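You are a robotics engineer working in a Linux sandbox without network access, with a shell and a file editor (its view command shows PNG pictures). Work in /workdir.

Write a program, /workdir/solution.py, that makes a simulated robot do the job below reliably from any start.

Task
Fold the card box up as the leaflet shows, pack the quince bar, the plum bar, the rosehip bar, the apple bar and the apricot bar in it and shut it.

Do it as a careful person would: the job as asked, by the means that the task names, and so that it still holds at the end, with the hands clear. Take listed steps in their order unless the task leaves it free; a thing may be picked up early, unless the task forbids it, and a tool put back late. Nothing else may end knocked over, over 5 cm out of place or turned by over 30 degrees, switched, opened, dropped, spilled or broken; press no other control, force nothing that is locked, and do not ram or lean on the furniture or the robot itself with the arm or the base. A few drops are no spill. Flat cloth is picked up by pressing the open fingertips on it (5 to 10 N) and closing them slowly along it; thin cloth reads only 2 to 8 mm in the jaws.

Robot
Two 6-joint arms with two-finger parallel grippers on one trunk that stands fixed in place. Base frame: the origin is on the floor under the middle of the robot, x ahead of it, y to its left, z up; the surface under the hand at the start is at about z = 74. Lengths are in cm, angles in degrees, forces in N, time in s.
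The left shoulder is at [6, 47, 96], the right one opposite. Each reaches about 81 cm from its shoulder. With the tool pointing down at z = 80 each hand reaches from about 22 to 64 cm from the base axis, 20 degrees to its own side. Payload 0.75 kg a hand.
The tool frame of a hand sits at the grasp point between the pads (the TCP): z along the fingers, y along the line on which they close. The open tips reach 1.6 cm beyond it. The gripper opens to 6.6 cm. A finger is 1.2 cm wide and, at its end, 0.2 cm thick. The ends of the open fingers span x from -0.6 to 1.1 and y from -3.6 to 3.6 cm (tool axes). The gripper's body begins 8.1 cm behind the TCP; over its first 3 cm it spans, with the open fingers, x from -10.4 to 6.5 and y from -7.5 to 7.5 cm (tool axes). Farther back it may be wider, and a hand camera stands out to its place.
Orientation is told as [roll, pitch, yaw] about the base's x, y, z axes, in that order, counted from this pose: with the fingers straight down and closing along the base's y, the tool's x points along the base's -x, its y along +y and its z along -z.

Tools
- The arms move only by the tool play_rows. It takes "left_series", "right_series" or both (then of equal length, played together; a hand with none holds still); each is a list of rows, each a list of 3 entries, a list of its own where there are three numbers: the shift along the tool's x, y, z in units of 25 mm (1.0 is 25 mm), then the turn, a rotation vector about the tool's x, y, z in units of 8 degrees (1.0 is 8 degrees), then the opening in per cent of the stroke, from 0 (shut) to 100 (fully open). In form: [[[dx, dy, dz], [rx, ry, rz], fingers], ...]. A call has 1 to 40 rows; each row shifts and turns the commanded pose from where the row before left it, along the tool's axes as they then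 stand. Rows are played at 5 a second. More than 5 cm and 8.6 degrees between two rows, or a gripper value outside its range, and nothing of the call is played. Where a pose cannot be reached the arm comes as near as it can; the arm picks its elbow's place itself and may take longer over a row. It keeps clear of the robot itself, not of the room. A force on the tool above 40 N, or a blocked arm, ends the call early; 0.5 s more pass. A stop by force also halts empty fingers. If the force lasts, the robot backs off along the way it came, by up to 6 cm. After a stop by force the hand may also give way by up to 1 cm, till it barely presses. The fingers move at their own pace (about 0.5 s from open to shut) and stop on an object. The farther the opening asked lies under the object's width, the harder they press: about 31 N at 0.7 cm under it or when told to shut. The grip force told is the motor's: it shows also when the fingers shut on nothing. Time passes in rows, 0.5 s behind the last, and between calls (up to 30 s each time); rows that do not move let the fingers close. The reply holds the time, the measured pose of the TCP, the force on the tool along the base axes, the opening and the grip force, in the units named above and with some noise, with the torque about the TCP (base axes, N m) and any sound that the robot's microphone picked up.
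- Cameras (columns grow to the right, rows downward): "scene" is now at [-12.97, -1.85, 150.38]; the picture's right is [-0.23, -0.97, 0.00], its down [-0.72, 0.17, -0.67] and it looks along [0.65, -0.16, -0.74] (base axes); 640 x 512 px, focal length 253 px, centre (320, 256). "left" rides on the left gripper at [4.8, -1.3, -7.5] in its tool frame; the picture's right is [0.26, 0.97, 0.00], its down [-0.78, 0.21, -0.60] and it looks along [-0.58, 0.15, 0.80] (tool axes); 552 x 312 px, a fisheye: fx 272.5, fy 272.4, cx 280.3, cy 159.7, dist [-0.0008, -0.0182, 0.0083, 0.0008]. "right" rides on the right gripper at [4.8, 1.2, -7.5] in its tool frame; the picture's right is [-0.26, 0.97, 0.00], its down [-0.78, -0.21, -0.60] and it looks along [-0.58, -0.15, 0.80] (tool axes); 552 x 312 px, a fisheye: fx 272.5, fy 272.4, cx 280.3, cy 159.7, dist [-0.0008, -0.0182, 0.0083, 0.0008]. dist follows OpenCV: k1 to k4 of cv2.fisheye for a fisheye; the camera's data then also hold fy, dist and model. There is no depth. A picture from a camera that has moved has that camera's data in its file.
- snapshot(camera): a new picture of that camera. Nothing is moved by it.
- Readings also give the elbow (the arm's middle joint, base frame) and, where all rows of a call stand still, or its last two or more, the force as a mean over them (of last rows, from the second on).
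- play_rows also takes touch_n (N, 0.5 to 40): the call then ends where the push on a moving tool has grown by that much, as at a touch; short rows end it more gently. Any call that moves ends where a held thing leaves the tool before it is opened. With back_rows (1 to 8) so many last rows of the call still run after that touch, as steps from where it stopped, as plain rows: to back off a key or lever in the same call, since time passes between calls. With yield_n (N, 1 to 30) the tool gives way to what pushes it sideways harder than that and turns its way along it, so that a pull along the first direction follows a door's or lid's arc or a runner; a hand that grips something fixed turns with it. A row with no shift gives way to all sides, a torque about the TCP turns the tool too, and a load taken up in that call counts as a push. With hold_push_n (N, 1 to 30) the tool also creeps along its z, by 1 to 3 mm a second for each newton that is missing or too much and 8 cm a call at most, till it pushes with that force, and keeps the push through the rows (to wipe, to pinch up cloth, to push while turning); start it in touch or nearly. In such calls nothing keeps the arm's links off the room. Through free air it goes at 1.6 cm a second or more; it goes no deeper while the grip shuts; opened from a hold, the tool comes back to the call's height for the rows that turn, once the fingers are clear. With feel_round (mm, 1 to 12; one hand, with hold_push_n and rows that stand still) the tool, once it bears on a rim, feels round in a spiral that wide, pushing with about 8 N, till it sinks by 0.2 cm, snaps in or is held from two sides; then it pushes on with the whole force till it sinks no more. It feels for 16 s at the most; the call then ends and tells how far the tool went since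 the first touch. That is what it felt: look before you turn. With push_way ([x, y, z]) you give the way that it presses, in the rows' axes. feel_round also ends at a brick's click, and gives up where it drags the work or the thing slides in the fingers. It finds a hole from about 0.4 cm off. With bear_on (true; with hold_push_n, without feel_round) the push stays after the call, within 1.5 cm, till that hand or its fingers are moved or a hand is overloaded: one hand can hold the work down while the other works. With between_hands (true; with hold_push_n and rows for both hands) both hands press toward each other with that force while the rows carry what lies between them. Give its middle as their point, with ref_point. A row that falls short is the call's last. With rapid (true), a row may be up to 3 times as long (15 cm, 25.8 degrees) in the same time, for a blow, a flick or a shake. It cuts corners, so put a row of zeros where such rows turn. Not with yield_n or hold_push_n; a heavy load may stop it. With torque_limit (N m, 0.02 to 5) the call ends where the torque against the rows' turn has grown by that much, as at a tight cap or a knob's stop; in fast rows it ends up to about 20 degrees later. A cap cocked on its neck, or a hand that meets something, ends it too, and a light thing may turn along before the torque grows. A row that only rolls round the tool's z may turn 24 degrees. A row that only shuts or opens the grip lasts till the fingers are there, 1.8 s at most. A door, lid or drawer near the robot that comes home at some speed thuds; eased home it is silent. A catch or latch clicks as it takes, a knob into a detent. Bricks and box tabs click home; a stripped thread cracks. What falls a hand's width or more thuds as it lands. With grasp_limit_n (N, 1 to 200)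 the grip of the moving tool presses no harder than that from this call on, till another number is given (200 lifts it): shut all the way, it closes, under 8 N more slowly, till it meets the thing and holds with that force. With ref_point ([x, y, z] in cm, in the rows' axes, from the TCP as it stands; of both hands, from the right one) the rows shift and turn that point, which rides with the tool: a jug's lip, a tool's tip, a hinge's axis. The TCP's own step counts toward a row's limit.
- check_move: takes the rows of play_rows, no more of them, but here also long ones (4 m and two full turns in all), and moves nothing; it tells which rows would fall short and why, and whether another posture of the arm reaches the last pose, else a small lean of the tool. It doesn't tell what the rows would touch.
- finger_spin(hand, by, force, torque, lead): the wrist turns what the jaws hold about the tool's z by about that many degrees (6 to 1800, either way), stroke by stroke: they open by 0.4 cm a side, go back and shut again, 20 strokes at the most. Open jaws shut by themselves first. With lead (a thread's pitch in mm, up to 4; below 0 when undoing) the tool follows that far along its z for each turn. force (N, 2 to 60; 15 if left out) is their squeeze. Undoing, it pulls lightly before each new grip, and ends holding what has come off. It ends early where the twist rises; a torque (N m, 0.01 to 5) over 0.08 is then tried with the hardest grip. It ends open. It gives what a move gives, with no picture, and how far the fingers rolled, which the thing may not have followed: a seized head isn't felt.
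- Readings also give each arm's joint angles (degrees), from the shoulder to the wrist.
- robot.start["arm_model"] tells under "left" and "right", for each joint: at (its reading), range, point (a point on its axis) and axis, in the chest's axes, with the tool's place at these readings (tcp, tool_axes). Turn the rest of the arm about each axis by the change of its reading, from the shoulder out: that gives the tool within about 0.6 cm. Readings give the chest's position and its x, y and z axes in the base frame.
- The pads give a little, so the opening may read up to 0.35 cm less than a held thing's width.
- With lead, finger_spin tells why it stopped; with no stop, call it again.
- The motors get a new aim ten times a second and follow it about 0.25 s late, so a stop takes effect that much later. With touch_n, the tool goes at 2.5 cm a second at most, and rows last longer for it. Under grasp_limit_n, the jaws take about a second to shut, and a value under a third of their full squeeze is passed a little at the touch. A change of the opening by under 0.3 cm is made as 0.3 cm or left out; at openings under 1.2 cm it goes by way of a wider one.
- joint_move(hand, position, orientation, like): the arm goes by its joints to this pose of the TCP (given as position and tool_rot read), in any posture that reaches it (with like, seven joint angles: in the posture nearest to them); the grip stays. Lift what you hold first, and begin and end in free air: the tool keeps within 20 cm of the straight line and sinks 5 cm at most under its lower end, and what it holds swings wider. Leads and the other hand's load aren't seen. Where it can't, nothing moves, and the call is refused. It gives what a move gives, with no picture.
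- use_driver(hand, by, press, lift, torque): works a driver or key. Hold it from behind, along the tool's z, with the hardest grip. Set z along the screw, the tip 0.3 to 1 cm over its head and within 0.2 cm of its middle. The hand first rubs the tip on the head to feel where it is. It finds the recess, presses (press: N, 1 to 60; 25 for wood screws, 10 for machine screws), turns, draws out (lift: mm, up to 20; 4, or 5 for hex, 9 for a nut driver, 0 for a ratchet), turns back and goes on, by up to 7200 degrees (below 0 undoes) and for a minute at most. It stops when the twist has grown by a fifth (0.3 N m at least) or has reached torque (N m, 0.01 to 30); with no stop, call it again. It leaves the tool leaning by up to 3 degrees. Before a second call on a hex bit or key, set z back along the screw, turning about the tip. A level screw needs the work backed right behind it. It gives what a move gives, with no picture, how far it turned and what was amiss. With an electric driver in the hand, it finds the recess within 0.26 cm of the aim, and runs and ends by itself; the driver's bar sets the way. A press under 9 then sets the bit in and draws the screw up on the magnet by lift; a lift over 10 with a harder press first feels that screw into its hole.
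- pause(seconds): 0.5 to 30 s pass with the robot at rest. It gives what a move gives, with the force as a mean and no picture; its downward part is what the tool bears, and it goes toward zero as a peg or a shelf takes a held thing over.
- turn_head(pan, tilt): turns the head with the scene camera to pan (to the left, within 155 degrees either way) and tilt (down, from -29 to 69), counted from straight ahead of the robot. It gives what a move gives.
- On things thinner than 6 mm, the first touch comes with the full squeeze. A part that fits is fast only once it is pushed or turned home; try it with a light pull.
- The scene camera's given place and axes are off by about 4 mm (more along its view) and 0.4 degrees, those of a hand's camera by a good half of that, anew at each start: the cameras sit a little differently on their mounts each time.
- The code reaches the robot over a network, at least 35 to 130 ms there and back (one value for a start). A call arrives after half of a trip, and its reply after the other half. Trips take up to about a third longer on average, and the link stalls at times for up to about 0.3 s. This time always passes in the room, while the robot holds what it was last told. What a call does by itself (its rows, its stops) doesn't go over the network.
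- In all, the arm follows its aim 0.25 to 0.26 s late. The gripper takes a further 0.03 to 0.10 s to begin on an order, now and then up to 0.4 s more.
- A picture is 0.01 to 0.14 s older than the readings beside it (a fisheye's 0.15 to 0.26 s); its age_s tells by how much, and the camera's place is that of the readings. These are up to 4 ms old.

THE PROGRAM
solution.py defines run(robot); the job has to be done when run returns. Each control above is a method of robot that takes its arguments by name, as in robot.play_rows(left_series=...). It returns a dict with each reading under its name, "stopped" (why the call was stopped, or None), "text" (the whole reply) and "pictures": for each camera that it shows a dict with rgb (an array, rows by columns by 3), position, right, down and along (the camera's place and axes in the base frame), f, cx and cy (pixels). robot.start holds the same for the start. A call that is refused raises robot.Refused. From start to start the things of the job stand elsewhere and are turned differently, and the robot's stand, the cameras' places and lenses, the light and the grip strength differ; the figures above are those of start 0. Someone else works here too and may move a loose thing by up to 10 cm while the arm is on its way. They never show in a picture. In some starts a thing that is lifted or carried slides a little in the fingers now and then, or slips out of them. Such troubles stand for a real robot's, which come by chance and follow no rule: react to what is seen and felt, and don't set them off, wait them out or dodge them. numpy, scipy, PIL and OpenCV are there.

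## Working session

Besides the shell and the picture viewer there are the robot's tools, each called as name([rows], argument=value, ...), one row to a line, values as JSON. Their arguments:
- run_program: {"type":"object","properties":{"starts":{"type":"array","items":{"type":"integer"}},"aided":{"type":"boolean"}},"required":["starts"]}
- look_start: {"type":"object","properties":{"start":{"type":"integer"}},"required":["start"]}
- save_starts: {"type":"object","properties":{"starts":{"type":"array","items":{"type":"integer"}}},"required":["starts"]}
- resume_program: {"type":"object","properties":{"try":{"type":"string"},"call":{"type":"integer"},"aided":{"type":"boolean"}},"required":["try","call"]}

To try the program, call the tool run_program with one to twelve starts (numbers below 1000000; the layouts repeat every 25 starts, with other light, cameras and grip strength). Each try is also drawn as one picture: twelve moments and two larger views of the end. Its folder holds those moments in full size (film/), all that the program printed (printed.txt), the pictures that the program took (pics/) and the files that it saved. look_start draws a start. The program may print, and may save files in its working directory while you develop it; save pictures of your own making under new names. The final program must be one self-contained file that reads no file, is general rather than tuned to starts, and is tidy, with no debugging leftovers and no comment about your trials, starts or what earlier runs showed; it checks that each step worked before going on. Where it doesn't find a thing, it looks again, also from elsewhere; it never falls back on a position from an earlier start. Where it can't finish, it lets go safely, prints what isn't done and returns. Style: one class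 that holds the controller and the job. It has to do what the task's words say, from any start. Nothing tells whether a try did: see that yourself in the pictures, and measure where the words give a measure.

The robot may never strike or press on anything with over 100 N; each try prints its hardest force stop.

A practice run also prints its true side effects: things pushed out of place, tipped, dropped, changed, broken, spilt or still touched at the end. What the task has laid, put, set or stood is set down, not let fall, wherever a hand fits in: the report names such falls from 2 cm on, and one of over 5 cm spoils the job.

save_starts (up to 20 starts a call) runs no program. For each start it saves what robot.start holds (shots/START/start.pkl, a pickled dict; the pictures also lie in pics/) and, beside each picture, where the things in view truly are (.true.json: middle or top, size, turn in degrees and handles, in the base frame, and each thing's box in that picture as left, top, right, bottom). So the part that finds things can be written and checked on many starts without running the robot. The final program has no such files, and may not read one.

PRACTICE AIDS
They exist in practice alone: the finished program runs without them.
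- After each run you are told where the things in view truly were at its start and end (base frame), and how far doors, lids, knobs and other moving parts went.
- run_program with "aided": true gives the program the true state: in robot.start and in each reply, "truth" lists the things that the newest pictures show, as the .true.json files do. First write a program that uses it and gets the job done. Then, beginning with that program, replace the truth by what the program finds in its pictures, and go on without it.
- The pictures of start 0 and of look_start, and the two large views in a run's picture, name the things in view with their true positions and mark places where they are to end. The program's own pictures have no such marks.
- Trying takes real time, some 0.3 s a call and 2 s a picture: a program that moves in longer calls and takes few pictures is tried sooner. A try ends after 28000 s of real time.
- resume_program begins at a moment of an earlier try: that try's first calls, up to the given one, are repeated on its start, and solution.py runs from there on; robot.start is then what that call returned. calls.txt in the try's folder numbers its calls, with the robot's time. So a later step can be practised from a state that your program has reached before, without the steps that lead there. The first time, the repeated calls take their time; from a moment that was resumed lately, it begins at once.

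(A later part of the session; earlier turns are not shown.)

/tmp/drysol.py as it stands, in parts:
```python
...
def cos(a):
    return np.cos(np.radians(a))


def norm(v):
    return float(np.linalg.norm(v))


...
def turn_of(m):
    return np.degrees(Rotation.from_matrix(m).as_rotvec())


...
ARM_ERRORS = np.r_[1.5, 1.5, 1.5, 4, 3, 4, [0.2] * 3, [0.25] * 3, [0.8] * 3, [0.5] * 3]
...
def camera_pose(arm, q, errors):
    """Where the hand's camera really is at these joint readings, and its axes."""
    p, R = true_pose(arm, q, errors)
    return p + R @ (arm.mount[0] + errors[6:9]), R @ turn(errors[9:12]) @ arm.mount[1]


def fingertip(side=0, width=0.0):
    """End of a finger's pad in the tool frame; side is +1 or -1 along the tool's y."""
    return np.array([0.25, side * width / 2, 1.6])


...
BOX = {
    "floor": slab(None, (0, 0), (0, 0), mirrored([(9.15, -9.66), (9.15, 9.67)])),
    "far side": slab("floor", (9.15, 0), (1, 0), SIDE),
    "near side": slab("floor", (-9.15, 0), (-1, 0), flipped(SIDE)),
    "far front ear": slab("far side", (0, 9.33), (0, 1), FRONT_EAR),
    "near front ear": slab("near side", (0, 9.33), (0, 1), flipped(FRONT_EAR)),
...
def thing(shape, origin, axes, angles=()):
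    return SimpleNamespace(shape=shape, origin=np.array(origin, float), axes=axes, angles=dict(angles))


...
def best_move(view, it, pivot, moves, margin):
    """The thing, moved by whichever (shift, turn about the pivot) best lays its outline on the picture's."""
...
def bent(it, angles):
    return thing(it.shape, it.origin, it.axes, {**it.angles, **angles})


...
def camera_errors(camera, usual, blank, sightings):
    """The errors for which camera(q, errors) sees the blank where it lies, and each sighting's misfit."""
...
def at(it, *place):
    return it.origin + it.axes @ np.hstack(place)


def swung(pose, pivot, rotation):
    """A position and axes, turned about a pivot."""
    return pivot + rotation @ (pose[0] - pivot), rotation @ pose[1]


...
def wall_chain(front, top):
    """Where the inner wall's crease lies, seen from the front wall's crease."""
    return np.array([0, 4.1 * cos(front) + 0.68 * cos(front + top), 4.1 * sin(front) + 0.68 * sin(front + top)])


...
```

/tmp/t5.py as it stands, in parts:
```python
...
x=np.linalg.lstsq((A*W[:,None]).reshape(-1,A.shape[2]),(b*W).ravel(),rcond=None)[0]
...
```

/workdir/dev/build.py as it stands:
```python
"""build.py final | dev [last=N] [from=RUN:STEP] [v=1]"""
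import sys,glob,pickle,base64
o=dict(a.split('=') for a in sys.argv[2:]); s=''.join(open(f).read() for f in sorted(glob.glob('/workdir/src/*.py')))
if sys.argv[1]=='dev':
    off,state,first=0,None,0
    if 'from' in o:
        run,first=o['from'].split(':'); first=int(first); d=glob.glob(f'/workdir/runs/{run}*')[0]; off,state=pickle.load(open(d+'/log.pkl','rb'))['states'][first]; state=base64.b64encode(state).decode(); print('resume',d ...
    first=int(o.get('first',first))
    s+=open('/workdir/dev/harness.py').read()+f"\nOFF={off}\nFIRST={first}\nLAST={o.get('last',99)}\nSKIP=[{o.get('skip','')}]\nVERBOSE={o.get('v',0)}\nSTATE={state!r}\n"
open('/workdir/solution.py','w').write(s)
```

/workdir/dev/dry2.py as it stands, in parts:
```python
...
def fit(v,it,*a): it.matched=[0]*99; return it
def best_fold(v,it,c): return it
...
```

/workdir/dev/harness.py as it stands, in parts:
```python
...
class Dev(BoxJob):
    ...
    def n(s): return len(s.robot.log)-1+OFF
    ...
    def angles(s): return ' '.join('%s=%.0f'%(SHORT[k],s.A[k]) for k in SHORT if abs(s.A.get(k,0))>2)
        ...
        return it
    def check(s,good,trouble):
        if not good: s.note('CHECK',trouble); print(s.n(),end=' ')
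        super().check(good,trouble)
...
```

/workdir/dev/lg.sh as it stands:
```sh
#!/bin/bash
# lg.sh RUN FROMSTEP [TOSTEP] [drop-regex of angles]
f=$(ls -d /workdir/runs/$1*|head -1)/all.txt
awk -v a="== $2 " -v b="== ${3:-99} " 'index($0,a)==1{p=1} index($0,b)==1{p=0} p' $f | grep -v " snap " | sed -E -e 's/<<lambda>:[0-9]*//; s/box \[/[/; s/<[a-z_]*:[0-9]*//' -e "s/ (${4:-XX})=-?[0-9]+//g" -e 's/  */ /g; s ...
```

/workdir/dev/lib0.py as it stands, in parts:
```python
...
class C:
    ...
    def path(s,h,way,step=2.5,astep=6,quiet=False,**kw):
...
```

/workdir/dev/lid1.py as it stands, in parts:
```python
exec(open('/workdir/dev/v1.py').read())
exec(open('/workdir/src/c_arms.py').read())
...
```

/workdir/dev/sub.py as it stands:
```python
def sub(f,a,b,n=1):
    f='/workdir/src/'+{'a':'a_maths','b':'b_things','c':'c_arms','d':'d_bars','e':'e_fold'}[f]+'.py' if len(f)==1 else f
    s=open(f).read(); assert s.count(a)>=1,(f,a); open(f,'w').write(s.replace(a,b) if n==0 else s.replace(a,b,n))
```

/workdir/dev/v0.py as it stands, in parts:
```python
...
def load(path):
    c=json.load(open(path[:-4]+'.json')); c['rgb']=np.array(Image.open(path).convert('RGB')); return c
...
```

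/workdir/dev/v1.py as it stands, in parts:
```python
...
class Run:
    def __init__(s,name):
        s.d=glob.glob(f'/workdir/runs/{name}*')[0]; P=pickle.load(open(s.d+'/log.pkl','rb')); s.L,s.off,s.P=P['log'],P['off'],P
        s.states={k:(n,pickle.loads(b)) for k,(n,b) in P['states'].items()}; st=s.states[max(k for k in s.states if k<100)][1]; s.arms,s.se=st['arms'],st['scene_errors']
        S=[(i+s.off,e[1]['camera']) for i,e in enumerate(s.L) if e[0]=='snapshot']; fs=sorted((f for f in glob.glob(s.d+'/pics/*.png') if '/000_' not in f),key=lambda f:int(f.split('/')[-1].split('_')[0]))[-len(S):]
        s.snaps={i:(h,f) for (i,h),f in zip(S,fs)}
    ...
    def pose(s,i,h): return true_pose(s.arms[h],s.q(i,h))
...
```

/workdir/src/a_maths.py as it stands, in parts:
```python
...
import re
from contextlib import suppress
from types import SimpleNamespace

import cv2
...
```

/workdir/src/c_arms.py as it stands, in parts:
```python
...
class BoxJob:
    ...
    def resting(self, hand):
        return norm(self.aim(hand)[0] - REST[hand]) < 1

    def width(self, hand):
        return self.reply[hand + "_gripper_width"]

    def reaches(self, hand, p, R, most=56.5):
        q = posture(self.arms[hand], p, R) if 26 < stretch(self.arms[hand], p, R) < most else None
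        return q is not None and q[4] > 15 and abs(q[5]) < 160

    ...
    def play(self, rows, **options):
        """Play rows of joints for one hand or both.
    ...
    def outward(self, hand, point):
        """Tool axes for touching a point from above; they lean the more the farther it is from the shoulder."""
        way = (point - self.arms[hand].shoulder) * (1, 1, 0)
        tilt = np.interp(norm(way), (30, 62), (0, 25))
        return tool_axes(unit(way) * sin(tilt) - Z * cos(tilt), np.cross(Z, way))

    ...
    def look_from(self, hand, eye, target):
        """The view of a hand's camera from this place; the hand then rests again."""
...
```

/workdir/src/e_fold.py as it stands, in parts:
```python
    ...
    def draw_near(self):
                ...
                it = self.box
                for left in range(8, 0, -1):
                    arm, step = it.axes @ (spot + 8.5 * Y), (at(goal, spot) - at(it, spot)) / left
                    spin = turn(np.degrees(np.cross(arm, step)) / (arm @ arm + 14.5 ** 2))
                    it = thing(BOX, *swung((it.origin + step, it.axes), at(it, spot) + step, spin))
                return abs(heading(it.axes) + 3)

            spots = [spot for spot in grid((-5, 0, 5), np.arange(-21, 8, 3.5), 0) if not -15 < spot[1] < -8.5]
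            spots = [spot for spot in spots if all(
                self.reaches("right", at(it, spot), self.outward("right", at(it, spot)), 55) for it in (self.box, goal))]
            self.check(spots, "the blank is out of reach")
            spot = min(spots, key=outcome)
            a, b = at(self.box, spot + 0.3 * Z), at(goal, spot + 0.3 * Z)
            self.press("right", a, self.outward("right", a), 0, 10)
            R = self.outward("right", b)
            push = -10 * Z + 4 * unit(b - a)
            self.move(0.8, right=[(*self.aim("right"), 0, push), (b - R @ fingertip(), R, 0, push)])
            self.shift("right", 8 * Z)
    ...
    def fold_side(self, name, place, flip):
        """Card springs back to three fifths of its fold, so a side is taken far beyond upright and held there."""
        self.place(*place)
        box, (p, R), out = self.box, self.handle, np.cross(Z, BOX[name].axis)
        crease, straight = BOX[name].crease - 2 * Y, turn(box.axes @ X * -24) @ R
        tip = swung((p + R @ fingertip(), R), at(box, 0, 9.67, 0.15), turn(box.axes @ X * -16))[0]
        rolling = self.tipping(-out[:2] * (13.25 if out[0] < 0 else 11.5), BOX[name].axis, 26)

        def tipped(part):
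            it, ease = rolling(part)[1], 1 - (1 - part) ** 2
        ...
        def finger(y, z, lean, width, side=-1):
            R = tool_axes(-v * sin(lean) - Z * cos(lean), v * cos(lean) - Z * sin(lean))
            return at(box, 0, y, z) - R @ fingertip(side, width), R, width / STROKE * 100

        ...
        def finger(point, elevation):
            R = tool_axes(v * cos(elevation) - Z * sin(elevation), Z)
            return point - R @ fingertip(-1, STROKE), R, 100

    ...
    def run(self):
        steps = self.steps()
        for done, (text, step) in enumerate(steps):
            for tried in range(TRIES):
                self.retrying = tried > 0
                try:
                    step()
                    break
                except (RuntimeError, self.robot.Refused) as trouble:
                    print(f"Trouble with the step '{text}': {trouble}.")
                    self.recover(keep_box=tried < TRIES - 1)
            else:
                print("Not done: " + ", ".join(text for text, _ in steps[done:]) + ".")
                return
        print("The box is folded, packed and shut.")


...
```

View /workdir/runs/078_start13/film.png

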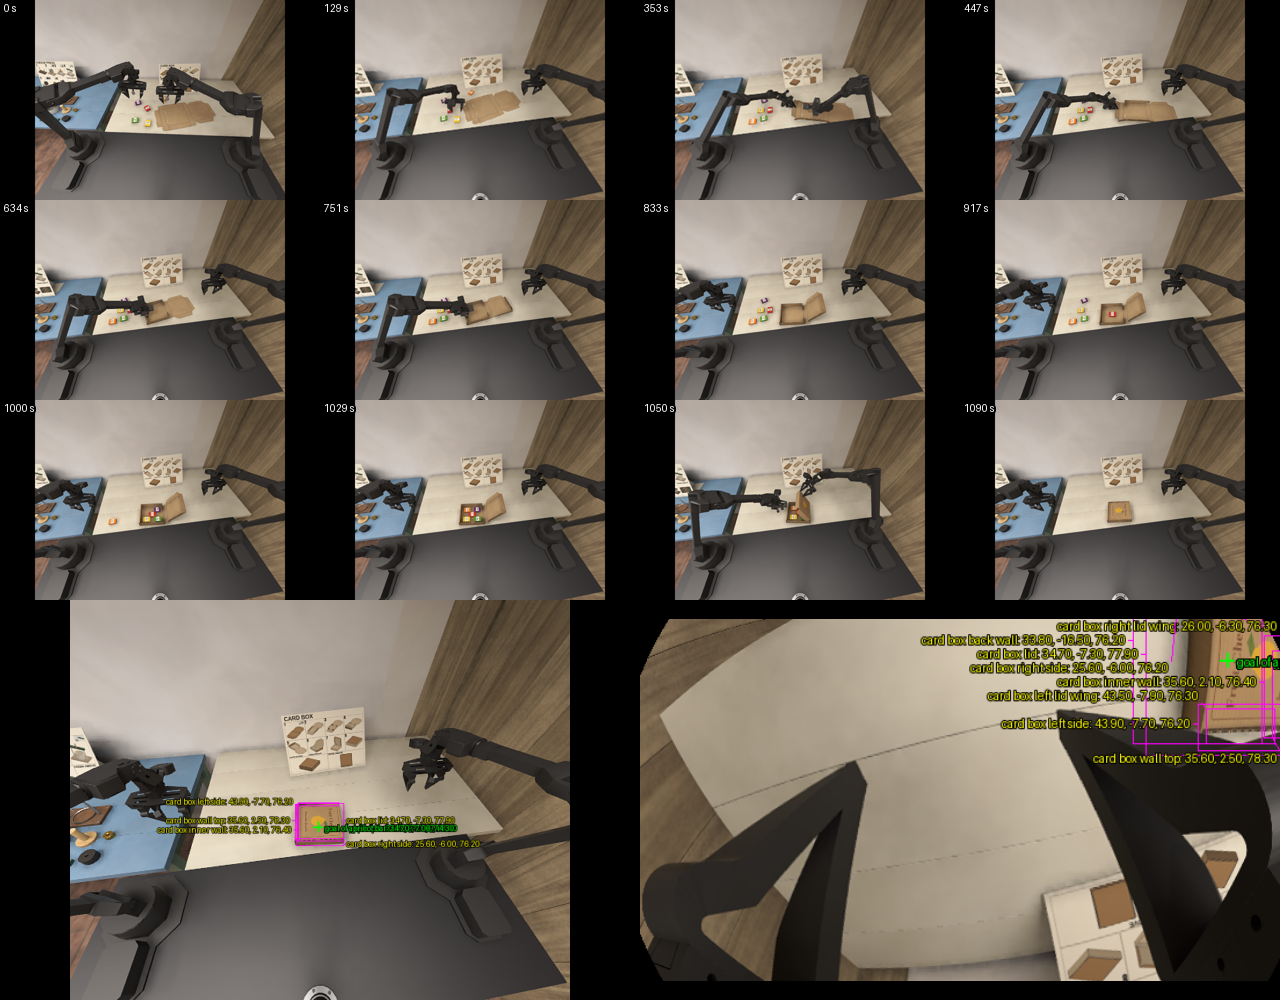

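```bash
cd /workdir; dev/lg.sh 078_start13 4 5 'RF|LB|RB' | head -48 | cut -c1-230; grep -h -i -E "slipped|left the tool" runs/07[08]_*/all.txt runs/071_*/all.txt | grep -v "a bar" | sed -E 's/.*(fold_[a-z_]*|set_down|pinch_upright|place|shift_pinch|tuck_wings|raise_[a-z_]*|take_[a-z_]*|CHECK).*(stopped in row [0-9]+ \([a-z]+ hand|the [a-z ]* slipped).*/\1 \2/' | sed -E 's/row [0-9]+/row/' | cut -c1-100 | sort | uniq -c
```

```text
== 4 fold the far front ear
194 place:1045 l e[0.1 -0.3 0.2] F[-7 6 5] w0.2/33 [34.4 -21.4 0.1] [0 -1 -10] R=79 L=75 LF=-11 F=15 T=11 I=14
 seen off [0.12 0.01 0.06]
196 fold_ear:1157 r e[0. -0.1 -0. ] F[-14 -12 0] w3.6/0 [34.4 -21.4 0.1] [0 -1 -10] R=79 L=75 LF=-11 F=15 T=11 I=14
197 fold_ear:1158 r e[0. -0. -0.] F[2 1 4] w3.6/0 [34.4 -21.4 0.1] [0 -1 -10] R=79 L=75 LF=-11 F=15 T=11 I=14
198 fold_ear:1159 r e[0. -0. -0.1] F[2 1 5] w0.2/33 [34.4 -21.4 0.2] [-1 0 -10] R=79 L=85 LF=-14 F=16 T=11 I=14
199 fold_ear:1165 l e[-0.1 0.7 -1.5] F[3 -3 6] w0.2/33 r e[-0.3 0.6 0.1] F[14 11 -7] w0.2/33 [33.7 -20.9 2.2] [8 -4 -11] R=79 L=80 LF=-11 T=4 I=9 B=4
200 fold_ear:1165 l e[-0.1 0.7 -1.5] F[2 -2 5] w0.2/33 r e[-0.2 0.6 0.2] F[13 10 -7] w0.2/33 [33.7 -20.9 2.2] [8 -4 -11] R=79 L=82 LF=30 T=4 I=9 B=3
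201 fold_ear:1165 l e[-0.5 0.5 1.5] F[-2 2 3] w0.2/34 r e[-1. 3.7 5. ] F[4 3 -3] w0.0/26 [33.4 -20.9 1.2] [6 -1 -11] R=79 L=78 LF=30 F=10 T=3 I=6 B=3 stopped in row 8 (right hand): the held 
202 fold_ear:1165 l e[0.1 0.1 -0.2] F[-7 9 6] w0.2/34 r e[0.1 -0.1 0.3] F[-11 -6 3] w0.0/26 [34.4 -21.1 0. ] [0 0 -10] R=79 L=71 LF=29 F=11 T=12 I=17
 CHECK the far front ear slipped from the fingers
203 let_go:1377 r e[0.2 -0.1 0.2] F[-10 -6 3] w2.0/0 [34.4 -21.1 0. ] [0 0 -10] R=79 L=71 LF=29 F=11 T=12 I=17
204 let_go:1380 r e[0.1 -0.1 0.1] F[0 0 -5] w2.0/0 [34.4 -21.1 0.1] [0 0 -10] R=79 L=71 LF=29 F=11 T=12 I=17
205 rest:693 r e[-0.3 -0. 0.1] F[8 1 2] w6.6/0 [34.4 -21.2 0. ] [0 0 -10] R=79 L=71 LF=29 F=11 T=12 I=17
206 rest:700 r e[-0.3 -0.2 0.1] F[1 2 1] w6.6/0 [34.4 -21.2 0. ] [0 0 -10] R=79 L=71 LF=29 F=12 T=12 I=17
207 recover:1390 l e[0.1 0. -0.2] F[-5 6 5] w0.2/33 [34.4 -21.2 0. ] [0 0 -10] R=79 L=71 LF=29 F=12 T=12 I=17
== 4 fold the far front ear
 seen off [0.12 0.01 0.13]
209 look_from:734 r e[-0.1 -0. -0.2] F[-12 -8 0] w6.6/0 [34.4 -21.2 0. ] [0 0 -10] R=79 L=71 LF=29 F=12 T=12 I=17
210 look_from:735 [34.4 -21.2 0. ] [0 0 -10] R=79 L=71 LF=29 F=12 T=12 I=17
212 rest:693 r e[-0.1 0. -0. ] F[8 3 1] w6.6/0 [34.4 -21.2 0. ] [0 0 -10] R=79 L=71 LF=29 F=12 T=12 I=17
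 fold far front ear seen 24 true 29
213 place:1045 l e[0.2 0.1 -0.1] F[-9 9 6] w0.2/33 [34. -21. 0.] [0 0 -10] R=79 L=69 LF=29 F=13 T=11 I=17
 seen off [0.14 -0.11 0.15]
215 fold_ear:1157 r e[-0.2 -0. -0.1] F[-11 -12 1] w3.6/0 [34. -21.1 0.1] [0 0 -10] R=79 L=69 LF=29 F=13 T=11 I=17
216 fold_ear:1158 r e[-0.1 0.1 0. ] F[3 2 4] w3.6/0 [34. -21.1 0. ] [0 0 -10] R=79 L=69 LF=29 F=13 T=11 I=17
217 fold_ear:1159 r e[-0.3 0.3 -0. ] F[2 1 5] w0.2/33 [34. -21.1 0.2] [1 0 -11] R=79 L=85 LF=26 F=4 T=14 I=22
218 fold_ear:1165 l e[-0.1 0.5 -1. ] F[3 -5 7] w0.2/33 r e[-0.7 0.9 -0.1] F[13 14 -9] w0.2/33 [33.3 -21. 2.8] [13 -4 -12] R=79 L=82 LF=25 F=-17 T=7 I=17 B=9
219 fold_ear:1165 l e[-0.1 0.5 -1. ] F[3 -5 7] w0.2/33 r e[-0.7 0.9 -0.2] F[12 12 -8] w0.2/33 [33.3 -21. 2.8] [13 -4 -12] R=79 L=82 LF=31 F=-17 T=6 I=17 B=9
220 fold_ear:1165 l e[0.6 0.3 -0.1] F[-8 10 6] w0.2/33 r e[-0.1 -0.2 -0.2] F[-12 -8 1] w0.2/33 [34.5 -21. 0.3] [1 -1 -10] R=79 L=87 LF=152 F=7 T=12 I=21
221 fold_ear:1169 [34.6 -21.1 0.3] [1 -1 -10] R=79 L=87 LF=152 F=7 T=12 I=21
222 fold_ear:1170 r e[-0.2 0.1 -0.1] F[-12 -10 2] w0.2/33 [34.5 -21.1 0.3] [0 -1 -10] R=79 L=87 LF=88 F=8 T=12 I=21
223 fold_ear:1171 r e[-0.2 0.2 -0.1] F[-8 -8 2] w1.5/0 [34.5 -21.1 0.2] [0 -1 -10] R=79 L=85 LF=88 F=9 T=11 I=20
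224 fold_ear:1172 r e[-0. 0.2 -0.2] F[-2 -1 -6] w1.5/0 [34.5 -21.1 0.1] [0 -1 -10] R=79 L=85 LF=88 F=10 T=11 I=20
225 rest:693 r e[0. -0. -0.] F[8 2 1] w6.6/0 [34.5 -21.2 0.1] [0 0 -10] R=79 L=85 LF=88 F=10 T=11 I=20
 seen off [0.14 -0.03 0.09]
227 look_from:734 r e[-0.2 -0. -0.2] F[-11 -9 0] w6.6/0 [34.4 -21.2 0.1] [0 0 -10] R=79 L=85 LF=88 F=10 T=11 I=20
228 look_from:735 [34.4 -21.2 0.1] [0 0 -10] R=79 L=85 LF=88 F=10 T=11 I=20
230 rest:693 r e[-0.1 -0. -0.1] F[8 3 2] w6.6/0 [34.4 -21.2 0.1] [0 0 -10] R=79 L=85 LF=88 F=10 T=11 I=20
 fold far front ear seen 88 true 88
      1 CHECK the far front ear slipped
      1 fold_ear stopped in row (right hand
     16 fold_front_wall stopped in row (left hand
     20 fold_side stopped in row (right hand
      7 set_down stopped in row (left hand
      1 set_down stopped in row (right hand
```

```bash
cd /workdir; python3 - <<'E'
exec(open('dev/v1.py').read())
import os,re
for d in sorted(glob.glob('runs/06[4-9]_*')+glob.glob('runs/07*_*')):
    if not os.path.exists(d+'/all.txt'): continue
    T=open(d+'/all.txt').read().split('\n'); step=None
    for l in T:
        if l.startswith('=='): step=l.split()[1]
        if 'set_down' in l[:30] and 'stopped in' in l:
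            r=Run(os.path.basename(d)) ; r.d=d
            P=pickle.load(open(d+'/log.pkl','rb')); r.L,r.off=P['log'],P['off']; st=pickle.loads(P['states'][max(k for k in P['states'] if k<100)][1]); r.arms=st['arms']
            i=int(l.split()[0]); h='left' if 'left hand' in l else 'right'; p,R=r.pose(i,h); e=r.L[i-r.off]
            tip=p+R@fingertip(); print(d[5:],'step',step,l.split()[1][:22],re.search(r'row \d+',l)[0],'of',len(e[1][h+'_series']),'bar bottom z %.1f'%(tip[2]-74.7),np.round(tip[:2]),'|',l[l.index('stopped in')+30:][:110], 'thud' in l)
E
grep -l -i -E "fell|fall" runs/0[67]*/printed.txt runs/0[67]*/calls.txt 2>/dev/null | head
```

```text
064_start13 step 14 set_down:797<pack:865 row 2 of 2 bar bottom z 3.6 [54. 23.] | the held thing left the tool; the commanded pose is now the measured one False
065_start9 step 1 set_down:852<park:881 row 6 of 8 bar bottom z 2.7 [44. 18.] | the held thing left the tool; the commanded pose is now the measured one False
066_start1 step 1 set_down:870<park:899 row 8 of 11 bar bottom z 3.5 [39. 18.] | the held thing left the tool; the commanded pose is now the measured one False
066_start10 step 1 set_down:869<park:899 row 2 of 2 bar bottom z 3.6 [42.  5.] | the held thing left the tool; the commanded pose is now the measured one False
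066_start10 step 14 set_down:869<pack:937 row 2 of 2 bar bottom z 3.5 [57. 30.] | the held thing left the tool; the commanded pose is now the measured one False
066_start15 step 14 set_down:870<pack:937 row 7 of 26 bar bottom z 3.4 [40. 23.] | the held thing left the tool; the commanded pose is now the measured one False
066_start22 step 14 set_down:870<pack:937 row 1 of 31 bar bottom z 3.6 [30. 26.] | the held thing left the tool; the commanded pose is now the measured one False
070_start11 step 14 set_down:884<pack:951 row 17 of 31 bar bottom z 3.6 [36. 21.] |  the held thing left the tool; the commanded pose is now the measured one False
071_start13 step 1 set_down:885<park:915 row 6 of 10 bar bottom z 3.2 [45.  5.] |  the held thing left the tool; the commanded pose is now the measured one False
071_start13 step 14 set_down:884<pack:952 row 2 of 2 bar bottom z 3.6 [41. 30.] | the held thing left the tool; the commanded pose is now the measured one False
078_start13 step 1 set_down:885<park:915 row 2 of 15 bar bottom z 3.5 [32. 13.] | the held thing left the tool; the commanded pose is now the measured one False
078_start13 step 14 set_down:884<pack:952 row 2 of 2 bar bottom z 3.7 [41. 18.] | the held thing left the tool; the commanded pose is now the measured one False
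078_start13 step 14 set_down:885<pack:952 row 6 of 32 bar bottom z 3.4 [33. 21.] | the held thing left the tool; the commanded pose is now the measured one False
078_start24 step 1 set_down:885<park:915 row 9 of 11 bar bottom z 3.6 [34. 22.] | the held thing left the tool; the commanded pose is now the measured one False
078_start24 step 14 set_down:885<pack:952 row 7 of 7 bar bottom z 3.7 [40. 13.] | the held thing left the tool; the commanded pose is now the measured one False
```

```bash
cd /workdir; python3 - <<'E'
exec(open('/workdir/dev/sub.py').read())
sub('dev/harness.py','''    def check(s,good,trouble):''','''    def play(s,*a,**k):
        if FAULT and s.n()>=FAULT[0]: FAULT.pop(0); raise RuntimeError('injected')
        return super().play(*a,**k)
    def check(s,good,trouble):''')
sub('dev/build.py','''\\nSKIP=''','''\\nFAULT=[{o.get('fault','')}]\\nSKIP=''')
E
dev/lg.sh 078_start2_ 8 9 'R|L|RF|LF|RB|LB' 2>/dev/null | head -3; f=runs/078_start1/all.txt; awk '/^== 8 /{p=1} /^== 9 /{p=0} p' $f | sed -E 's/ (R|L|RF|LF|RB|LB)=[0-9]+//g; s/<<lambda>:[0-9]*//; s/  +/ /g' | cut -c1-150
```

```text
== 8 lock the front wall
251 place:1045<fold_front_wall:1196 l e[ 0.2 -0.2 -0. ] F[-5 3 5] w0.2/33 box [37. -7.9 0.1] [ 0 0 -5] F=11 T=11 I=19
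252 see_box:752<see_box:1490 snap scene
 seen off [-0.02 -0.1 0.17]
253 press:711<fold_front_wall:1199 r e[-0.3 0. -0.1] F[-7 -7 3] w6.6/0 box [37.1 -7.9 0.1] [ 0 0 -5] F=11 T=11 I=19
254 press:712<fold_front_wall:1199 r e[-0.1 0.3 0.3] F[-4 -2 22] w6.6/0 box [37.1 -7.9 0. ] [ 0 0 -5] F=11 T=11 I=19
255 raise_front_wall:1183<fold_front_wall:1221 l e[ 0.4 0.5 -0.1] F[-9 14 6] w0.2/34 box [37.1 -7.9 0. ] [ 0 0 -5] F=48 T=14 I=22
256 raise_front_wall:1184<fold_front_wall:1221 box [37.1 -7.9 0. ] [ 0 0 -5] F=50 T=14 I=22
257 raise_front_wall:1185<fold_front_wall:1221 l e[ 0.3 0. -0.1] F[ 10 -10 -4] w0.2/32 box [37.1 -7.9 0. ] [ 0 0 -5] F=34 T=10 I=21
258 raise_front_wall:1186<fold_front_wall:1221 l e[ 0.2 0.1 -0.1] F[ 7 -6 -4] w2.0/1 box [37.1 -7.9 0. ] [ 0 0 -5] F=34 T=3 I=11
259 raise_front_wall:1188<fold_front_wall:1221 l e[-0.2 0. -0.5] F[ 8 -8 -5] w2.0/0 box [37.1 -7.9 0. ] [ 0 0 -5] F=25 I=10
260 fold_front_wall:1222 l e[ 0. -0.2 0.1] F[-6 6 5] w0.0/25 box [37.1 -7.9 0. ] [ 0 0 -5] F=25 I=10
261 fold_front_wall:1224 l e[ 0.1 -0.1 -0.1] F[-6 10 3] w0.0/25 box [37.1 -7.9 0. ] [ 0 0 -5] F=81 T=6 I=13
262 fold_front_wall:1226 l e[-0.3 -0.4 -0.1] F[-6 14 4] w1.8/0 box [37.1 -7.9 0. ] [ 0 0 -5] F=91 T=15 I=22
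263 fold_front_wall:1226 l e[-0.2 -0.4 -0. ] F[-6 12 5] w3.5/0 box [37.1 -7.9 0. ] [ 0 0 -5] F=91 T=40 I=23
264 fold_front_wall:1226 l e[-0.2 -0.2 -0.2] F[-6 8 6] w5.0/1 box [37.1 -7.9 0. ] [ 0 0 -5] F=88 T=72 I=23
265 fold_front_wall:1226 l e[-0.2 -0.1 -0.1] F[-8 10 6] w4.0/0 box [37.1 -7.9 0. ] [ 0 0 -5] F=87 T=96 I=23
266 fold_front_wall:1226 l e[-0.2 -0.2 0.1] F[-4 6 1] w2.7/2 box [37.1 -7.8 0. ] [ 0 0 -5] F=88 T=97 I=42 stopped in row 5 (left hand): the held thing
267 fold_front_wall:1226 l e[-0.1 -0.2 0.2] F[-4 6 1] w2.6/1 r e[-0.1 0.3 0.3] F[1 1 2] w6.6/0 box [37.1 -7.9 0. ] [ 0 0 -5] F=88 T=97 I=45 stopped in
268 fold_front_wall:1226 l e[-0.1 -0.1 0.1] F[ 2 -4 7] w2.6/1 r e[-0.1 0.3 0.3] F[ 5 8 25] w6.6/0 box [37.1 -7.9 0. ] [ 0 0 -5] F=88 T=97 I=48
269 fold_front_wall:1226 l e[-0.1 -0.4 0.3] F[ 10 -16 -2] w1.7/33 box [37.1 -7.9 0. ] [ 0 0 -5] F=88 T=96 I=62
270 fold_front_wall:1227 l e[-0.1 -0.4 0.2] F[ 10 -16 -2] w2.7/2 box [37.1 -7.9 0. ] [ 0 0 -5] F=88 T=95 I=54
271 fold_front_wall:1228 l e[-0.1 -0. -0. ] F[-6 9 5] w2.6/1 box [37.1 -7.9 0. ] [ 0 0 -5] F=88 T=96 I=57
272 fold_front_wall:1229 l e[-0. 0.2 -0.1] F[-7 20 6] w1.9/33 box [37.1 -8. 0. ] [ 0 0 -5] F=90 T=84 I=78
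273 fold_front_wall:1231 l e[-0. -0.1 -0.1] F[ 13 -13 -4] w1.0/33 box [37.2 -8. 0. ] [ 0 0 -5] F=90 T=70 I=109
274 fold_front_wall:1231 l e[-0. 0. -0.] F[-10 21 6] w0.8/27 box [37.1 -8. 0. ] [ 0 0 -5] F=91 T=81 I=100 heard: click, click
275 fold_front_wall:1234 l e[-0.3 -0.2 -0.1] F[-6 8 2] w3.4/0 box [37.1 -8. 0. ] [ 0 0 -5] F=89 T=80 I=99
276 fold_front_wall:1235 l e[-0.4 -0.1 -0.4] F[ 0 -2 -5] w3.4/0 box [37.1 -8. 0. ] [ 0 0 -5] F=89 T=80 I=99
277 fold_front_wall:1236 r e[-0. -0.2 -0.2] F[-1 -1 -6] w6.6/0 box [36.7 -8.8 0.1] [ 0 0 -5] F=89 T=80 I=99
278 rest:693<fold_front_wall:1237 l e[-0.3 0. -0. ] F[ 7 -4 1] w6.6/0 r e[0.1 0. 0.1] F[ 0 1 -5] w6.6/0 box [36.7 -8.8 0.1] [ 0 0 -5] F=89 T=80 I=99
279 rest:700<fold_front_wall:1237 l e[-0.3 0. 0. ] F[ 6 -4 2] w6.6/0 box [36.7 -8.8 0.1] [ 0 0 -5] F=89 T=80 I=99
280 rest:700<fold_front_wall:1237 r e[ 0.1 -0. 0.3] F[ 4 0 -2] w6.6/0 box [36.7 -8.8 0.1] [ 0 0 -5] F=89 T=80 I=99
```

```bash
cd /workdir; python3 dev/build.py dev from=078_start1:8 last=10 fault=271
```

```text
resume 078_start12 242
```

resume_program(try="078_start1", call=250, aided=true)

```text
start 1: the program ran to its end; ended at 608 s after 67 calls; force stops 0; side effects: lt box front is still touched; lt box inner is still touched; picture: runs/079_start1/film.png
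truly, at the start (base frame, cm): card box middle [40.8, -24.2, 74.1], turned 167.0 degrees; quince bar middle [53.3, 12.7, 74.9], turned -96.0 degrees; card box inside top [40.8, -24.4, 74.3], turned 167.0 degrees; plum bar middle [31.0, 18.9, 74.9], turned 151.0 degrees; rosehip bar middle [28.3, -2.9, 74.9], turned -118.0 degrees; apple bar middle [48.0, 3.4, 74.9], turned 11.0 degrees; apricot bar middle [58.2, 3.3, 74.9], turned 17.0 degrees; card box left side middle [51.7, -26.8, 74.1], turned to 0.0 degrees (shut 90.0, open 0.0); card box back wall middle [38.1, -35.6, 74.1], turned to -0.0 degrees (shut 90.0, open 0.0); card box front wall middle [43.5, -12.8, 74.1], turned to -0.0 degrees (shut 90.0, open 0.0); card box left back ear middle [49.0, -38.1, 74.1], turned to 0.0 degrees (shut 90.0, open 0.0); card box right side middle [29.9, -21.6, 74.1], turned to 0.0 degrees (shut 90.0, open 0.0); card box left front ear middle [54.5, -15.2, 74.1], turned to 0.0 degrees (shut 90.0, open 0.0); card box wall top middle [44.1, -10.5, 74.1], turned to 0.0 degrees (shut 90.0, open 0.0); card box inner wall middle [44.6, -8.2, 74.1], turned to 0.0 degrees (shut 90.0, open 0.0); card box right back ear middle [27.3, -33.0, 74.1], turned to 0.0 degrees (shut 90.0, open 0.0)
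truly, at the end (base frame, cm): card box middle [36.6, -4.3, 74.2], turned -165.0 degrees; quince bar middle [39.9, 17.9, 74.9], turned -180.0 degrees; card box inside top [36.7, -4.5, 74.4], turned -165.0 degrees; plum bar middle [31.0, 18.9, 74.9], turned 151.0 degrees; rosehip bar middle [39.9, 27.2, 74.9], turned -175.0 degrees; apple bar middle [31.2, 28.6, 74.9], turned 0.0 degrees; apricot bar middle [49.3, 17.6, 74.9], turned -1.0 degrees; card box inner wall middle [34.2, 4.4, 76.3], turned to 99.2 degrees (shut 90.0, open 0.0); card box front wall middle [34.1, 5.0, 76.2], turned to 89.5 degrees (shut 90.0, open 0.0); card box wall top middle [34.1, 4.7, 78.3], turned to 81.4 degrees (shut 90.0, open 0.0); card box left front ear middle [40.5, 6.4, 76.3], turned to 89.5 degrees (shut 90.0, open 0.0); card box right front ear middle [27.8, 2.9, 76.3], turned to 89.5 degrees (shut 90.0, open 0.0); card box left side middle [45.5, -1.9, 76.3], turned to 88.6 degrees (shut 90.0, open 0.0); card box right side middle [27.8, -6.8, 76.3], turned to 88.6 degrees (shut 90.0, open 0.0); card box left back ear middle [45.8, -11.6, 76.4], turned to 86.9 degrees (shut 90.0, open 0.0); card box right back ear middle [32.5, -15.2, 76.4], turned to 88.3 degrees (shut 90.0, open 0.0)
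truly, parts that move: card box left side turns from 90 (shut) to 0 (open) degrees: 0 at the start, 0 to 145.2 on the way, 88.6 at the end; card box back wall turns from 90 (shut) to 0 (open) degrees: -0 at the start, -2.5 to 8.9 on the way, -1.1 at the end; card box front wall turns from 90 (shut) to 0 (open) degrees: -0 at the start, -16.4 to 90.8 on the way, 89.5 at the end; card box left back ear turns from 90 (shut) to 0 (open) degrees: 0 at the start, -21.2 to 151.5 on the way, 86.9 at the end; card box right side turns from 90 (shut) to 0 (open) degrees: 0 at the start, 0 to 147.8 on the way, 88.6 at the end; card box left front ear turns from 90 (shut) to 0 (open) degrees: 0 at the start, -20.9 to 151.9 on the way, 89.5 at the end; card box wall top turns from 90 (shut) to 0 (open) degrees: 0 at the start, 0 to 97.6 on the way, 81.4 at the end; card box inner wall turns from 90 (shut) to 0 (open) degrees: 0 at the start, 0 to 108.9 on the way, 99.2 at the end
Trouble with the step 'fold the near wing': injected.
The box is folded, packed and shut.
end 309 R=89 L=89 RF=90 LF=90 RB=88 LB=87 F=90 T=81 I=99 RW=73 | RW10/0 RW73/73 worst sight [0.79 0.11 0.18] 194s
```

```bash
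cd /workdir; sed -i "s#d=glob.glob(f'/workdir/runs/{run}\*')\[0\]#d=sorted(glob.glob(f'/workdir/runs/{run}*'))[0]#" dev/build.py; sed -i "s#s.d=glob.glob(f'/workdir/runs/{name}\*')\[0\]#s.d=sorted(glob.glob(f'/workdir/runs/{name}*'))[0]#" dev/v1.py; python3 dev/build.py dev from=078_start1:8 last=9 fault=271
```

```text
resume 078_start1 250
```

resume_program(try="078_start1", call=250, aided=true)

```text
start 1: the program ran to its end; ended at 583 s after 45 calls; force stops 0; side effects: none; picture: runs/080_start1/film.png
truly, at the start (base frame, cm): card box middle [40.8, -24.2, 74.1], turned 167.0 degrees; quince bar middle [53.3, 12.7, 74.9], turned -96.0 degrees; card box inside top [40.8, -24.4, 74.3], turned 167.0 degrees; plum bar middle [31.0, 18.9, 74.9], turned 151.0 degrees; rosehip bar middle [28.3, -2.9, 74.9], turned -118.0 degrees; apple bar middle [48.0, 3.4, 74.9], turned 11.0 degrees; apricot bar middle [58.2, 3.3, 74.9], turned 17.0 degrees; card box left side middle [51.7, -26.8, 74.1], turned to 0.0 degrees (shut 90.0, open 0.0); card box back wall middle [38.1, -35.6, 74.1], turned to -0.0 degrees (shut 90.0, open 0.0); card box front wall middle [43.5, -12.8, 74.1], turned to -0.0 degrees (shut 90.0, open 0.0); card box left back ear middle [49.0, -38.1, 74.1], turned to 0.0 degrees (shut 90.0, open 0.0); card box right side middle [29.9, -21.6, 74.1], turned to 0.0 degrees (shut 90.0, open 0.0); card box left front ear middle [54.5, -15.2, 74.1], turned to 0.0 degrees (shut 90.0, open 0.0); card box wall top middle [44.1, -10.5, 74.1], turned to 0.0 degrees (shut 90.0, open 0.0); card box inner wall middle [44.6, -8.2, 74.1], turned to 0.0 degrees (shut 90.0, open 0.0); card box right back ear middle [27.3, -33.0, 74.1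], turned to 0.0 degrees (shut 90.0, open 0.0)
truly, at the end (base frame, cm): card box middle [35.7, -8.8, 74.1], turned 175.0 degrees; quince bar middle [39.9, 17.9, 74.9], turned -180.0 degrees; card box inside top [35.7, -9.0, 74.3], turned 175.0 degrees; plum bar middle [31.0, 18.9, 74.9], turned 151.0 degrees; rosehip bar middle [39.9, 27.2, 74.9], turned -175.0 degrees; apple bar middle [31.2, 28.6, 74.9], turned 0.0 degrees; apricot bar middle [49.3, 17.6, 74.9], turned -1.0 degrees; card box lid flap middle [32.9, -42.4, 74.2], turned to 0.1 degrees (shut 90.0, open 0.0); card box lid middle [33.8, -31.6, 74.2], turned to -0.0 degrees (shut 90.0, open 0.0); card box right lid wing middle [23.6, -31.1, 74.2], turned to 0.2 degrees (shut 90.0, open 0.0); card box left lid wing middle [44.0, -32.8, 74.2], turned to 1.4 degrees (shut 90.0, open 0.0); card box back wall middle [34.7, -20.5, 74.2], turned to 0.0 degrees (shut 90.0, open 0.0); card box right back ear middle [28.1, -17.6, 76.2], turned to 88.3 degrees (shut 90.0, open 0.0); card box left back ear middle [41.8, -18.8, 76.2], turned to 86.9 degrees (shut 90.0, open 0.0); card box right side middle [26.5, -8.0, 76.2], turned to 88.6 degrees (shut 90.0, open 0.0); card box left side middle [44.9, -9.5, 76.2], turned to 88.6 degrees (shut 90.0, open 0.0)
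truly, parts that move: card box left side turns from 90 (shut) to 0 (open) degrees: 0 at the start, 0 to 90.1 on the way, 88.6 at the end; card box back wall turns from 90 (shut) to 0 (open) degrees: -0 at the start, -2.3 to 0.1 on the way, 0 at the end; card box front wall turns from 90 (shut) to 0 (open) degrees: -0 at the start, -0 to 90.9 on the way, 89.4 at the end; card box left back ear turns from 90 (shut) to 0 (open) degrees: 0 at the start, 0 to 86.9 on the way, 86.9 at the end; card box right side turns from 90 (shut) to 0 (open) degrees: 0 at the start, 0 to 90.1 on the way, 88.6 at the end; card box left front ear turns from 90 (shut) to 0 (open) degrees: 0 at the start, 0 to 95.7 on the way, 89.5 at the end; card box wall top turns from 90 (shut) to 0 (open) degrees: 0 at the start, 0 to 97.9 on the way, 80.2 at the end; card box inner wall turns from 90 (shut) to 0 (open) degrees: 0 at the start, 0 to 108.2 on the way, 98.7 at the end
Trouble with the step 'lock the front wall': injected.
The box is folded, packed and shut.
end 295 R=89 L=89 RF=90 LF=90 RB=88 LB=87 F=89 T=80 I=99 | worst sight [0.03 0.13 0.23] 135s
```

```bash
cd /workdir; python3 dev/build.py final; wc solution.py; awk 'length>120{print FILENAME":"NR": "length": "$0}' src/*.py; grep -n "#" solution.py | grep -v -- "-----" | cut -c1-170; python3 -m pyflakes solution.py 2>&1 | head; python3 - <<'E'
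import re,ast
s=open('/workdir/solution.py').read(); t=ast.parse(s)
names=[n.name for n in ast.walk(t) if isinstance(n,ast.FunctionDef)]+[x.id for n in t.body if isinstance(n,ast.Assign) for x in ast.walk(n.targets[0]) if isinstance(x,ast.Name)]
print('unused:',[n for n in names if len(re.findall(r'\b'+n+r'\b',s))<2])
print([w for w in ('truth','open(','pickle','print(') if w in s], s.count('print('))
E
```

```text
 1434  9620 75099 solution.py
src/b_things.py:283: 129:     """Points on the thing's outline as seen from the eye, and on its label's: plate, place on it, place, and the way outward."""
src/b_things.py:317: 121:     return thing(it.shape, pivot + turns[best] @ (it.origin - pivot) + moves[best, :3], turns[best] @ it.axes, it.angles)
src/b_things.py:398: 121:             parts.append(trust @ np.r_[blank.axes.T @ (p + R @ offset - blank.origin), turn_of(blank.axes.T @ R @ axes)])
src/c_arms.py:779: 123:         view = self.look_from("right", at(self.box, plate.middle - 7 * out + 25 * Z), at(self.box, plate.middle - 2 * out))
src/c_arms.py:782: 127:         guess = best_fold(view, bent(seen, {name: self.box.angles.get(name, 0)}), [{}] + [{name: a} for a in range(0, 101, 5)])
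src/c_arms.py:825: 122:                 seen = fit([view], best_move(view, blank, view.position, moves, 0.7), loose, reaches=(14, 10, 6, 4, 3, 2))
src/c_arms.py:829: 126:                         arm.errors, misfits = camera_errors(lambda q, e: camera_pose(arm, q, e), ARM_ERRORS, blank, sightings)
src/d_bars.py:870: 122:         if bar.score < 0.75 or norm(bar.origin - expected.origin) > 1.5 or bar.axes[:, 0] @ expected.axes[:, 0] < cos(25):
src/e_fold.py:982: 121:                 self.reaches("right", at(it, spot), self.outward("right", at(it, spot)), 55) for it in (self.box, goal))]
src/e_fold.py:1057: 129:         """The left hand tips the box, the right pinches a plate that then sticks out, and stands it up as the box comes down."""
src/e_fold.py:1089: 124:             return swung(self.handle, *swing), thing(BOX, *swung((self.box.origin, self.box.axes), *swing), self.box.angles)
src/e_fold.py:1106: 125:             return (it.origin + it.axes @ box.axes.T @ (held - box.origin) + 0.3 * ease * Z, it.axes @ box.axes.T @ axes), it
src/e_fold.py:1153: 126:             tip = p + R @ fingertip() + at(it, 9.67 * Y + wall_chain(*bends[:2])) - at(box, 9.67 * Y + wall_chain(*start[:2]))
src/e_fold.py:1215: 124:             return (*finger(y, z, lean, width), (v * push[0] * (a < 180) + Z * push[1]) * np.interp(a, (90, 115), (1.5, 4)))
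src/e_fold.py:1391: 122:                     if not (self.resting(hand) or hand == "left" and self.handle and keep_box and self.width(hand) > 0.1):
71:JOINT_DRAG = np.array([0.23, 0.72, 0.6, 0.16, 0.2, 0.33])     # how far friction holds a joint back
72:JOINT_STIFFNESS = np.array([0.9, 4.6, 4.0, 0.22, 0.65, 0.2])  # N m per degree
75:# usual size of an arm's errors: joint offsets, the camera's shift and turn, the shoulder's shift and turn
407:# each wrapper's hue, how far it may be off, its least tint and its least brightness
415:    gain = 0.45 / np.clip(np.percentile(tints, 80), 0.15, 0.45)  # glare washes a wrapper's colour out
522:# tool poses (x, y, z, roll, pitch, yaw) from which a hand looks at the flat blank to learn its errors
533:SPRING_BACK = 0.585  # the part of a fold that card keeps
534:DEEP_PINCH = 1.05    # how near to its crease the fingertips first take a plate
538:HOVER = np.array([1.0, 0, -6.5])  # where, in its own axes, a hand stands back from a bar to look at it
649:            for hand, arm in self.arms.items():  # a stop resets the commands of both arms
python3.13: No module named pyflakes
unused: ['__init__']
['print('] 3
```

```bash
cd /workdir; python3 - <<'E'
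exec(open('/workdir/dev/sub.py').read())
sub('b','''    """Points on the thing's outline as seen from the eye, and on its label's: plate, place on it, place, and the way outward."""''',
 '''    """Points on the outlines of a thing and its label, seen from the eye: plate, place on it, place, way outward."""''')
sub('b','''    return thing(it.shape, pivot + turns[best] @ (it.origin - pivot) + moves[best, :3], turns[best] @ it.axes, it.angles)''',
 '''    origin, axes = swung((it.origin, it.axes), pivot, turns[best])
    return thing(it.shape, origin + moves[best, :3], axes, it.angles)''')
sub('b','''            parts.append(trust @ np.r_[blank.axes.T @ (p + R @ offset - blank.origin), turn_of(blank.axes.T @ R @ axes)])''',
 '''            shift, spin = blank.axes.T @ (p + R @ offset - blank.origin), turn_of(blank.axes.T @ R @ axes)
            parts.append(trust @ np.r_[shift, spin])''')
sub('c','''        view = self.look_from("right", at(self.box, plate.middle - 7 * out + 25 * Z), at(self.box, plate.middle - 2 * out))''',
 '''        eye, target = at(self.box, plate.middle - 7 * out + 25 * Z), at(self.box, plate.middle - 2 * out)
        view = self.look_from("right", eye, target)''')
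sub('c','''        guess = best_fold(view, bent(seen, {name: self.box.angles.get(name, 0)}), [{}] + [{name: a} for a in range(0, 101, 5)])''',
 '''        guess = best_fold(view, seen, [{name: a} for a in (self.box.angles.get(name, 0), *range(0, 101, 5))])''')
sub('c','''                seen = fit([view], best_move(view, blank, view.position, moves, 0.7), loose, reaches=(14, 10, 6, 4, 3, 2))''',
 '''                guess = best_move(view, blank, view.position, moves, 0.7)
                seen = fit([view], guess, loose, reaches=(14, 10, 6, 4, 3, 2))''')
sub('c','''camera_errors(lambda q, e: camera_pose(arm, q, e), ARM_ERRORS, blank, sightings)''','''camera_errors(partial(camera_pose, arm), ARM_ERRORS, blank, sightings)''')
sub('a','from contextlib import suppress\n','from contextlib import suppress\nfrom functools import partial\n')
sub('d','''        if bar.score < 0.75 or norm(bar.origin - expected.origin) > 1.5 or bar.axes[:, 0] @ expected.axes[:, 0] < cos(25):''',
 '''        moved = norm(bar.origin - expected.origin) > 1.5 or bar.axes[:, 0] @ expected.axes[:, 0] < cos(25)
        if bar.score < 0.75 or moved:''')
sub('e','''            spots = [spot for spot in spots if all(
                self.reaches("right", at(it, spot), self.outward("right", at(it, spot)), 55) for it in (self.box, goal))]''',
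 '''            spots = [spot for spot in spots if all(self.reaches("right", point, self.outward("right", point), 55)
                                                   for point in (at(self.box, spot), at(goal, spot)))]''')
sub('e','''"""The left hand tips the box, the right pinches a plate that then sticks out, and stands it up as the box comes down."""''',
 '''"""The left hand tips the box; the right pinches a plate that sticks out and stands it up as the box sinks."""''')
sub('e','''            return swung(self.handle, *swing), thing(BOX, *swung((self.box.origin, self.box.axes), *swing), self.box.angles)''',
 '''            box = thing(BOX, *swung((self.box.origin, self.box.axes), *swing), self.box.angles)
            return swung(self.handle, *swing), box''')
sub('e','''            return (it.origin + it.axes @ box.axes.T @ (held - box.origin) + 0.3 * ease * Z, it.axes @ box.axes.T @ axes), it''',
 '''            roll = it.axes @ box.axes.T
            return (it.origin + roll @ (held - box.origin) + 0.3 * ease * Z, roll @ axes), it''')
sub('e','''            tip = p + R @ fingertip() + at(it, 9.67 * Y + wall_chain(*bends[:2])) - at(box, 9.67 * Y + wall_chain(*start[:2]))''',
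 '''            rise = at(it, 9.67 * Y + wall_chain(*bends[:2])) - at(box, 9.67 * Y + wall_chain(*start[:2]))
            tip = p + R @ fingertip() + rise''')
sub('e','''            return (*finger(y, z, lean, width), (v * push[0] * (a < 180) + Z * push[1]) * np.interp(a, (90, 115), (1.5, 4)))''',
 '''            load = (v * push[0] * (a < 180) + Z * push[1]) * np.interp(a, (90, 115), (1.5, 4))
            return (*finger(y, z, lean, width), load)''')
sub('e','''                    if not (self.resting(hand) or hand == "left" and self.handle and keep_box and self.width(hand) > 0.1):''',
 '''                    holding = hand == "left" and self.handle and self.width(hand) > 0.1
                    if not (self.resting(hand) or holding and keep_box):''')
sub('e','except (RuntimeError, self.robot.Refused) as trouble','except (RuntimeError, ValueError, self.robot.Refused) as trouble')
sub('e','''        """Card springs back to three fifths''','''        """Card springs back to three fifths''')
E
awk 'length>120{print FILENAME":"NR": "length}' src/*.py; python3 dev/build.py dev; (time NOISE=1 timeout 550 python3 dev/dry2.py 3) 2>&1 | tail -12 | cut -c1-220
```

```text
  WARN table right @fold:1140/fold_side:1128 (0.5, 3)
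  WARN hands @fold:1140/fold_ear:1167 (0.7, 3)
  WARN hands @fold:1140/fold_ear:1168 (0.7, 3)
  WARN hands @fold:1140/fold_ear:1174 (0.7, 3)
  WARN table left @fold:1140/fold_ear:1174 (-0.7, 3)
  WARN hands @fold:1140/fold_ear:1179 (0.5, 3)
  WARN jump right @fold:1140/fold_lid_part:1263 (-38.6, 3)
  WARN jump right @fold:1140/fold_lid_part:1266 (-41.7, 3)

real	0m7.931s
user	0m8.008s
sys	0m0.153s
```

```bash
cd /workdir; NOISE=1 python3 dev/dry2.py 3 2>&1 | head -12 | cut -c1-200; python3 - <<'E'
import pickle,glob,numpy as np
np.set_printoptions(precision=0,suppress=True,linewidth=200)
for d in sorted(glob.glob('runs/078_*'))+['runs/076_start14']:
    P=pickle.load(open(d+'/log.pkl','rb')); a,b=P['states'][9][0],P['states'][10][0]
    print(d,[ (t[0],t[2].split(':')[0][:6],t[6]) for t in P['track'] if a<t[0]<b and t[1]=='right' and t[2].startswith('fold_lid')][:2])
E
```

```text
3 ok 316 2414 plu:l0/25>40,17 qui:l0/25>40,26 drag[  0. -21.]->0 plu:l0/25>33,-1 apr:l0/25>28,-6 app:l0/25>38,-6 qui:l0/25>29,2 ros:l0/25>38,2
  WARN table left @place:1048/take_inner_wall:1015 (0.5, 3)
  WARN limit left 2 @fold_side:1124/pinch_upright:1064 (7.3, 3)
  WARN table left @fold_side:1124/pinch_upright:1064 (-0.2, 3)
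  WARN leaflet left @fold_side:1124/pinch_upright:1064 (-0.1, 3)
  WARN leaflet left @fold_side:1124/pinch_upright:1071 (-0.1, 3)
  WARN leaflet left @fold_side:1124/pinch_upright:1072 (-0.1, 3)
  WARN leaflet left @fold_side:1124/pinch_upright:1073 (-0.1, 3)
  WARN leaflet left @fold_side:1124/pinch_upright:1074 (-0.1, 3)
  WARN leaflet left @fold_side:1124/pinch_upright:1077 (-0.1, 3)
  WARN table right @fold:1140/fold_side:1129 (0.3, 3)
  WARN table right @fold:1140/fold_side:1131 (0.3, 3)
runs/078_start1 [(300, 'fold_l', array([ 32.,  42.,  93.,   6.,  83., -69.])), (302, 'fold_l', array([ 46.,  17., 132., -26.,  32., -25.]))]
runs/078_start12 [(293, 'fold_l', array([ 33.,  44.,  91.,   4.,  83., -71.])), (295, 'fold_l', array([ 46.,  18., 131., -29.,  31., -27.]))]
runs/078_start13 [(333, 'fold_l', array([ 33.,  43.,  92.,   7.,  83., -75.])), (335, 'fold_l', array([ 46.,  18., 131., -26.,  32., -31.]))]
runs/078_start2 [(293, 'fold_l', array([ 33.,  44.,  89.,   0.,  88., -72.])), (295, 'fold_l', array([ 46.,  19., 130., -32.,  35., -29.]))]
runs/078_start21 [(296, 'fold_l', array([ 34.,  43.,  92.,   3.,  82., -72.])), (298, 'fold_l', array([ 47.,  18., 132., -30.,  30., -26.]))]
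runs/078_start24 [(313, 'fold_l', array([ 33.,  42.,  94.,   2.,  81., -70.])), (315, 'fold_l', array([ 47.,  17., 133., -30.,  30., -26.]))]
runs/076_start14 [(317, 'fold_l', array([ 30.,  46.,  89.,  10.,  88., -77.])), (319, 'fold_l', array([ 43.,  17., 131., -17.,  32., -39.]))]
```

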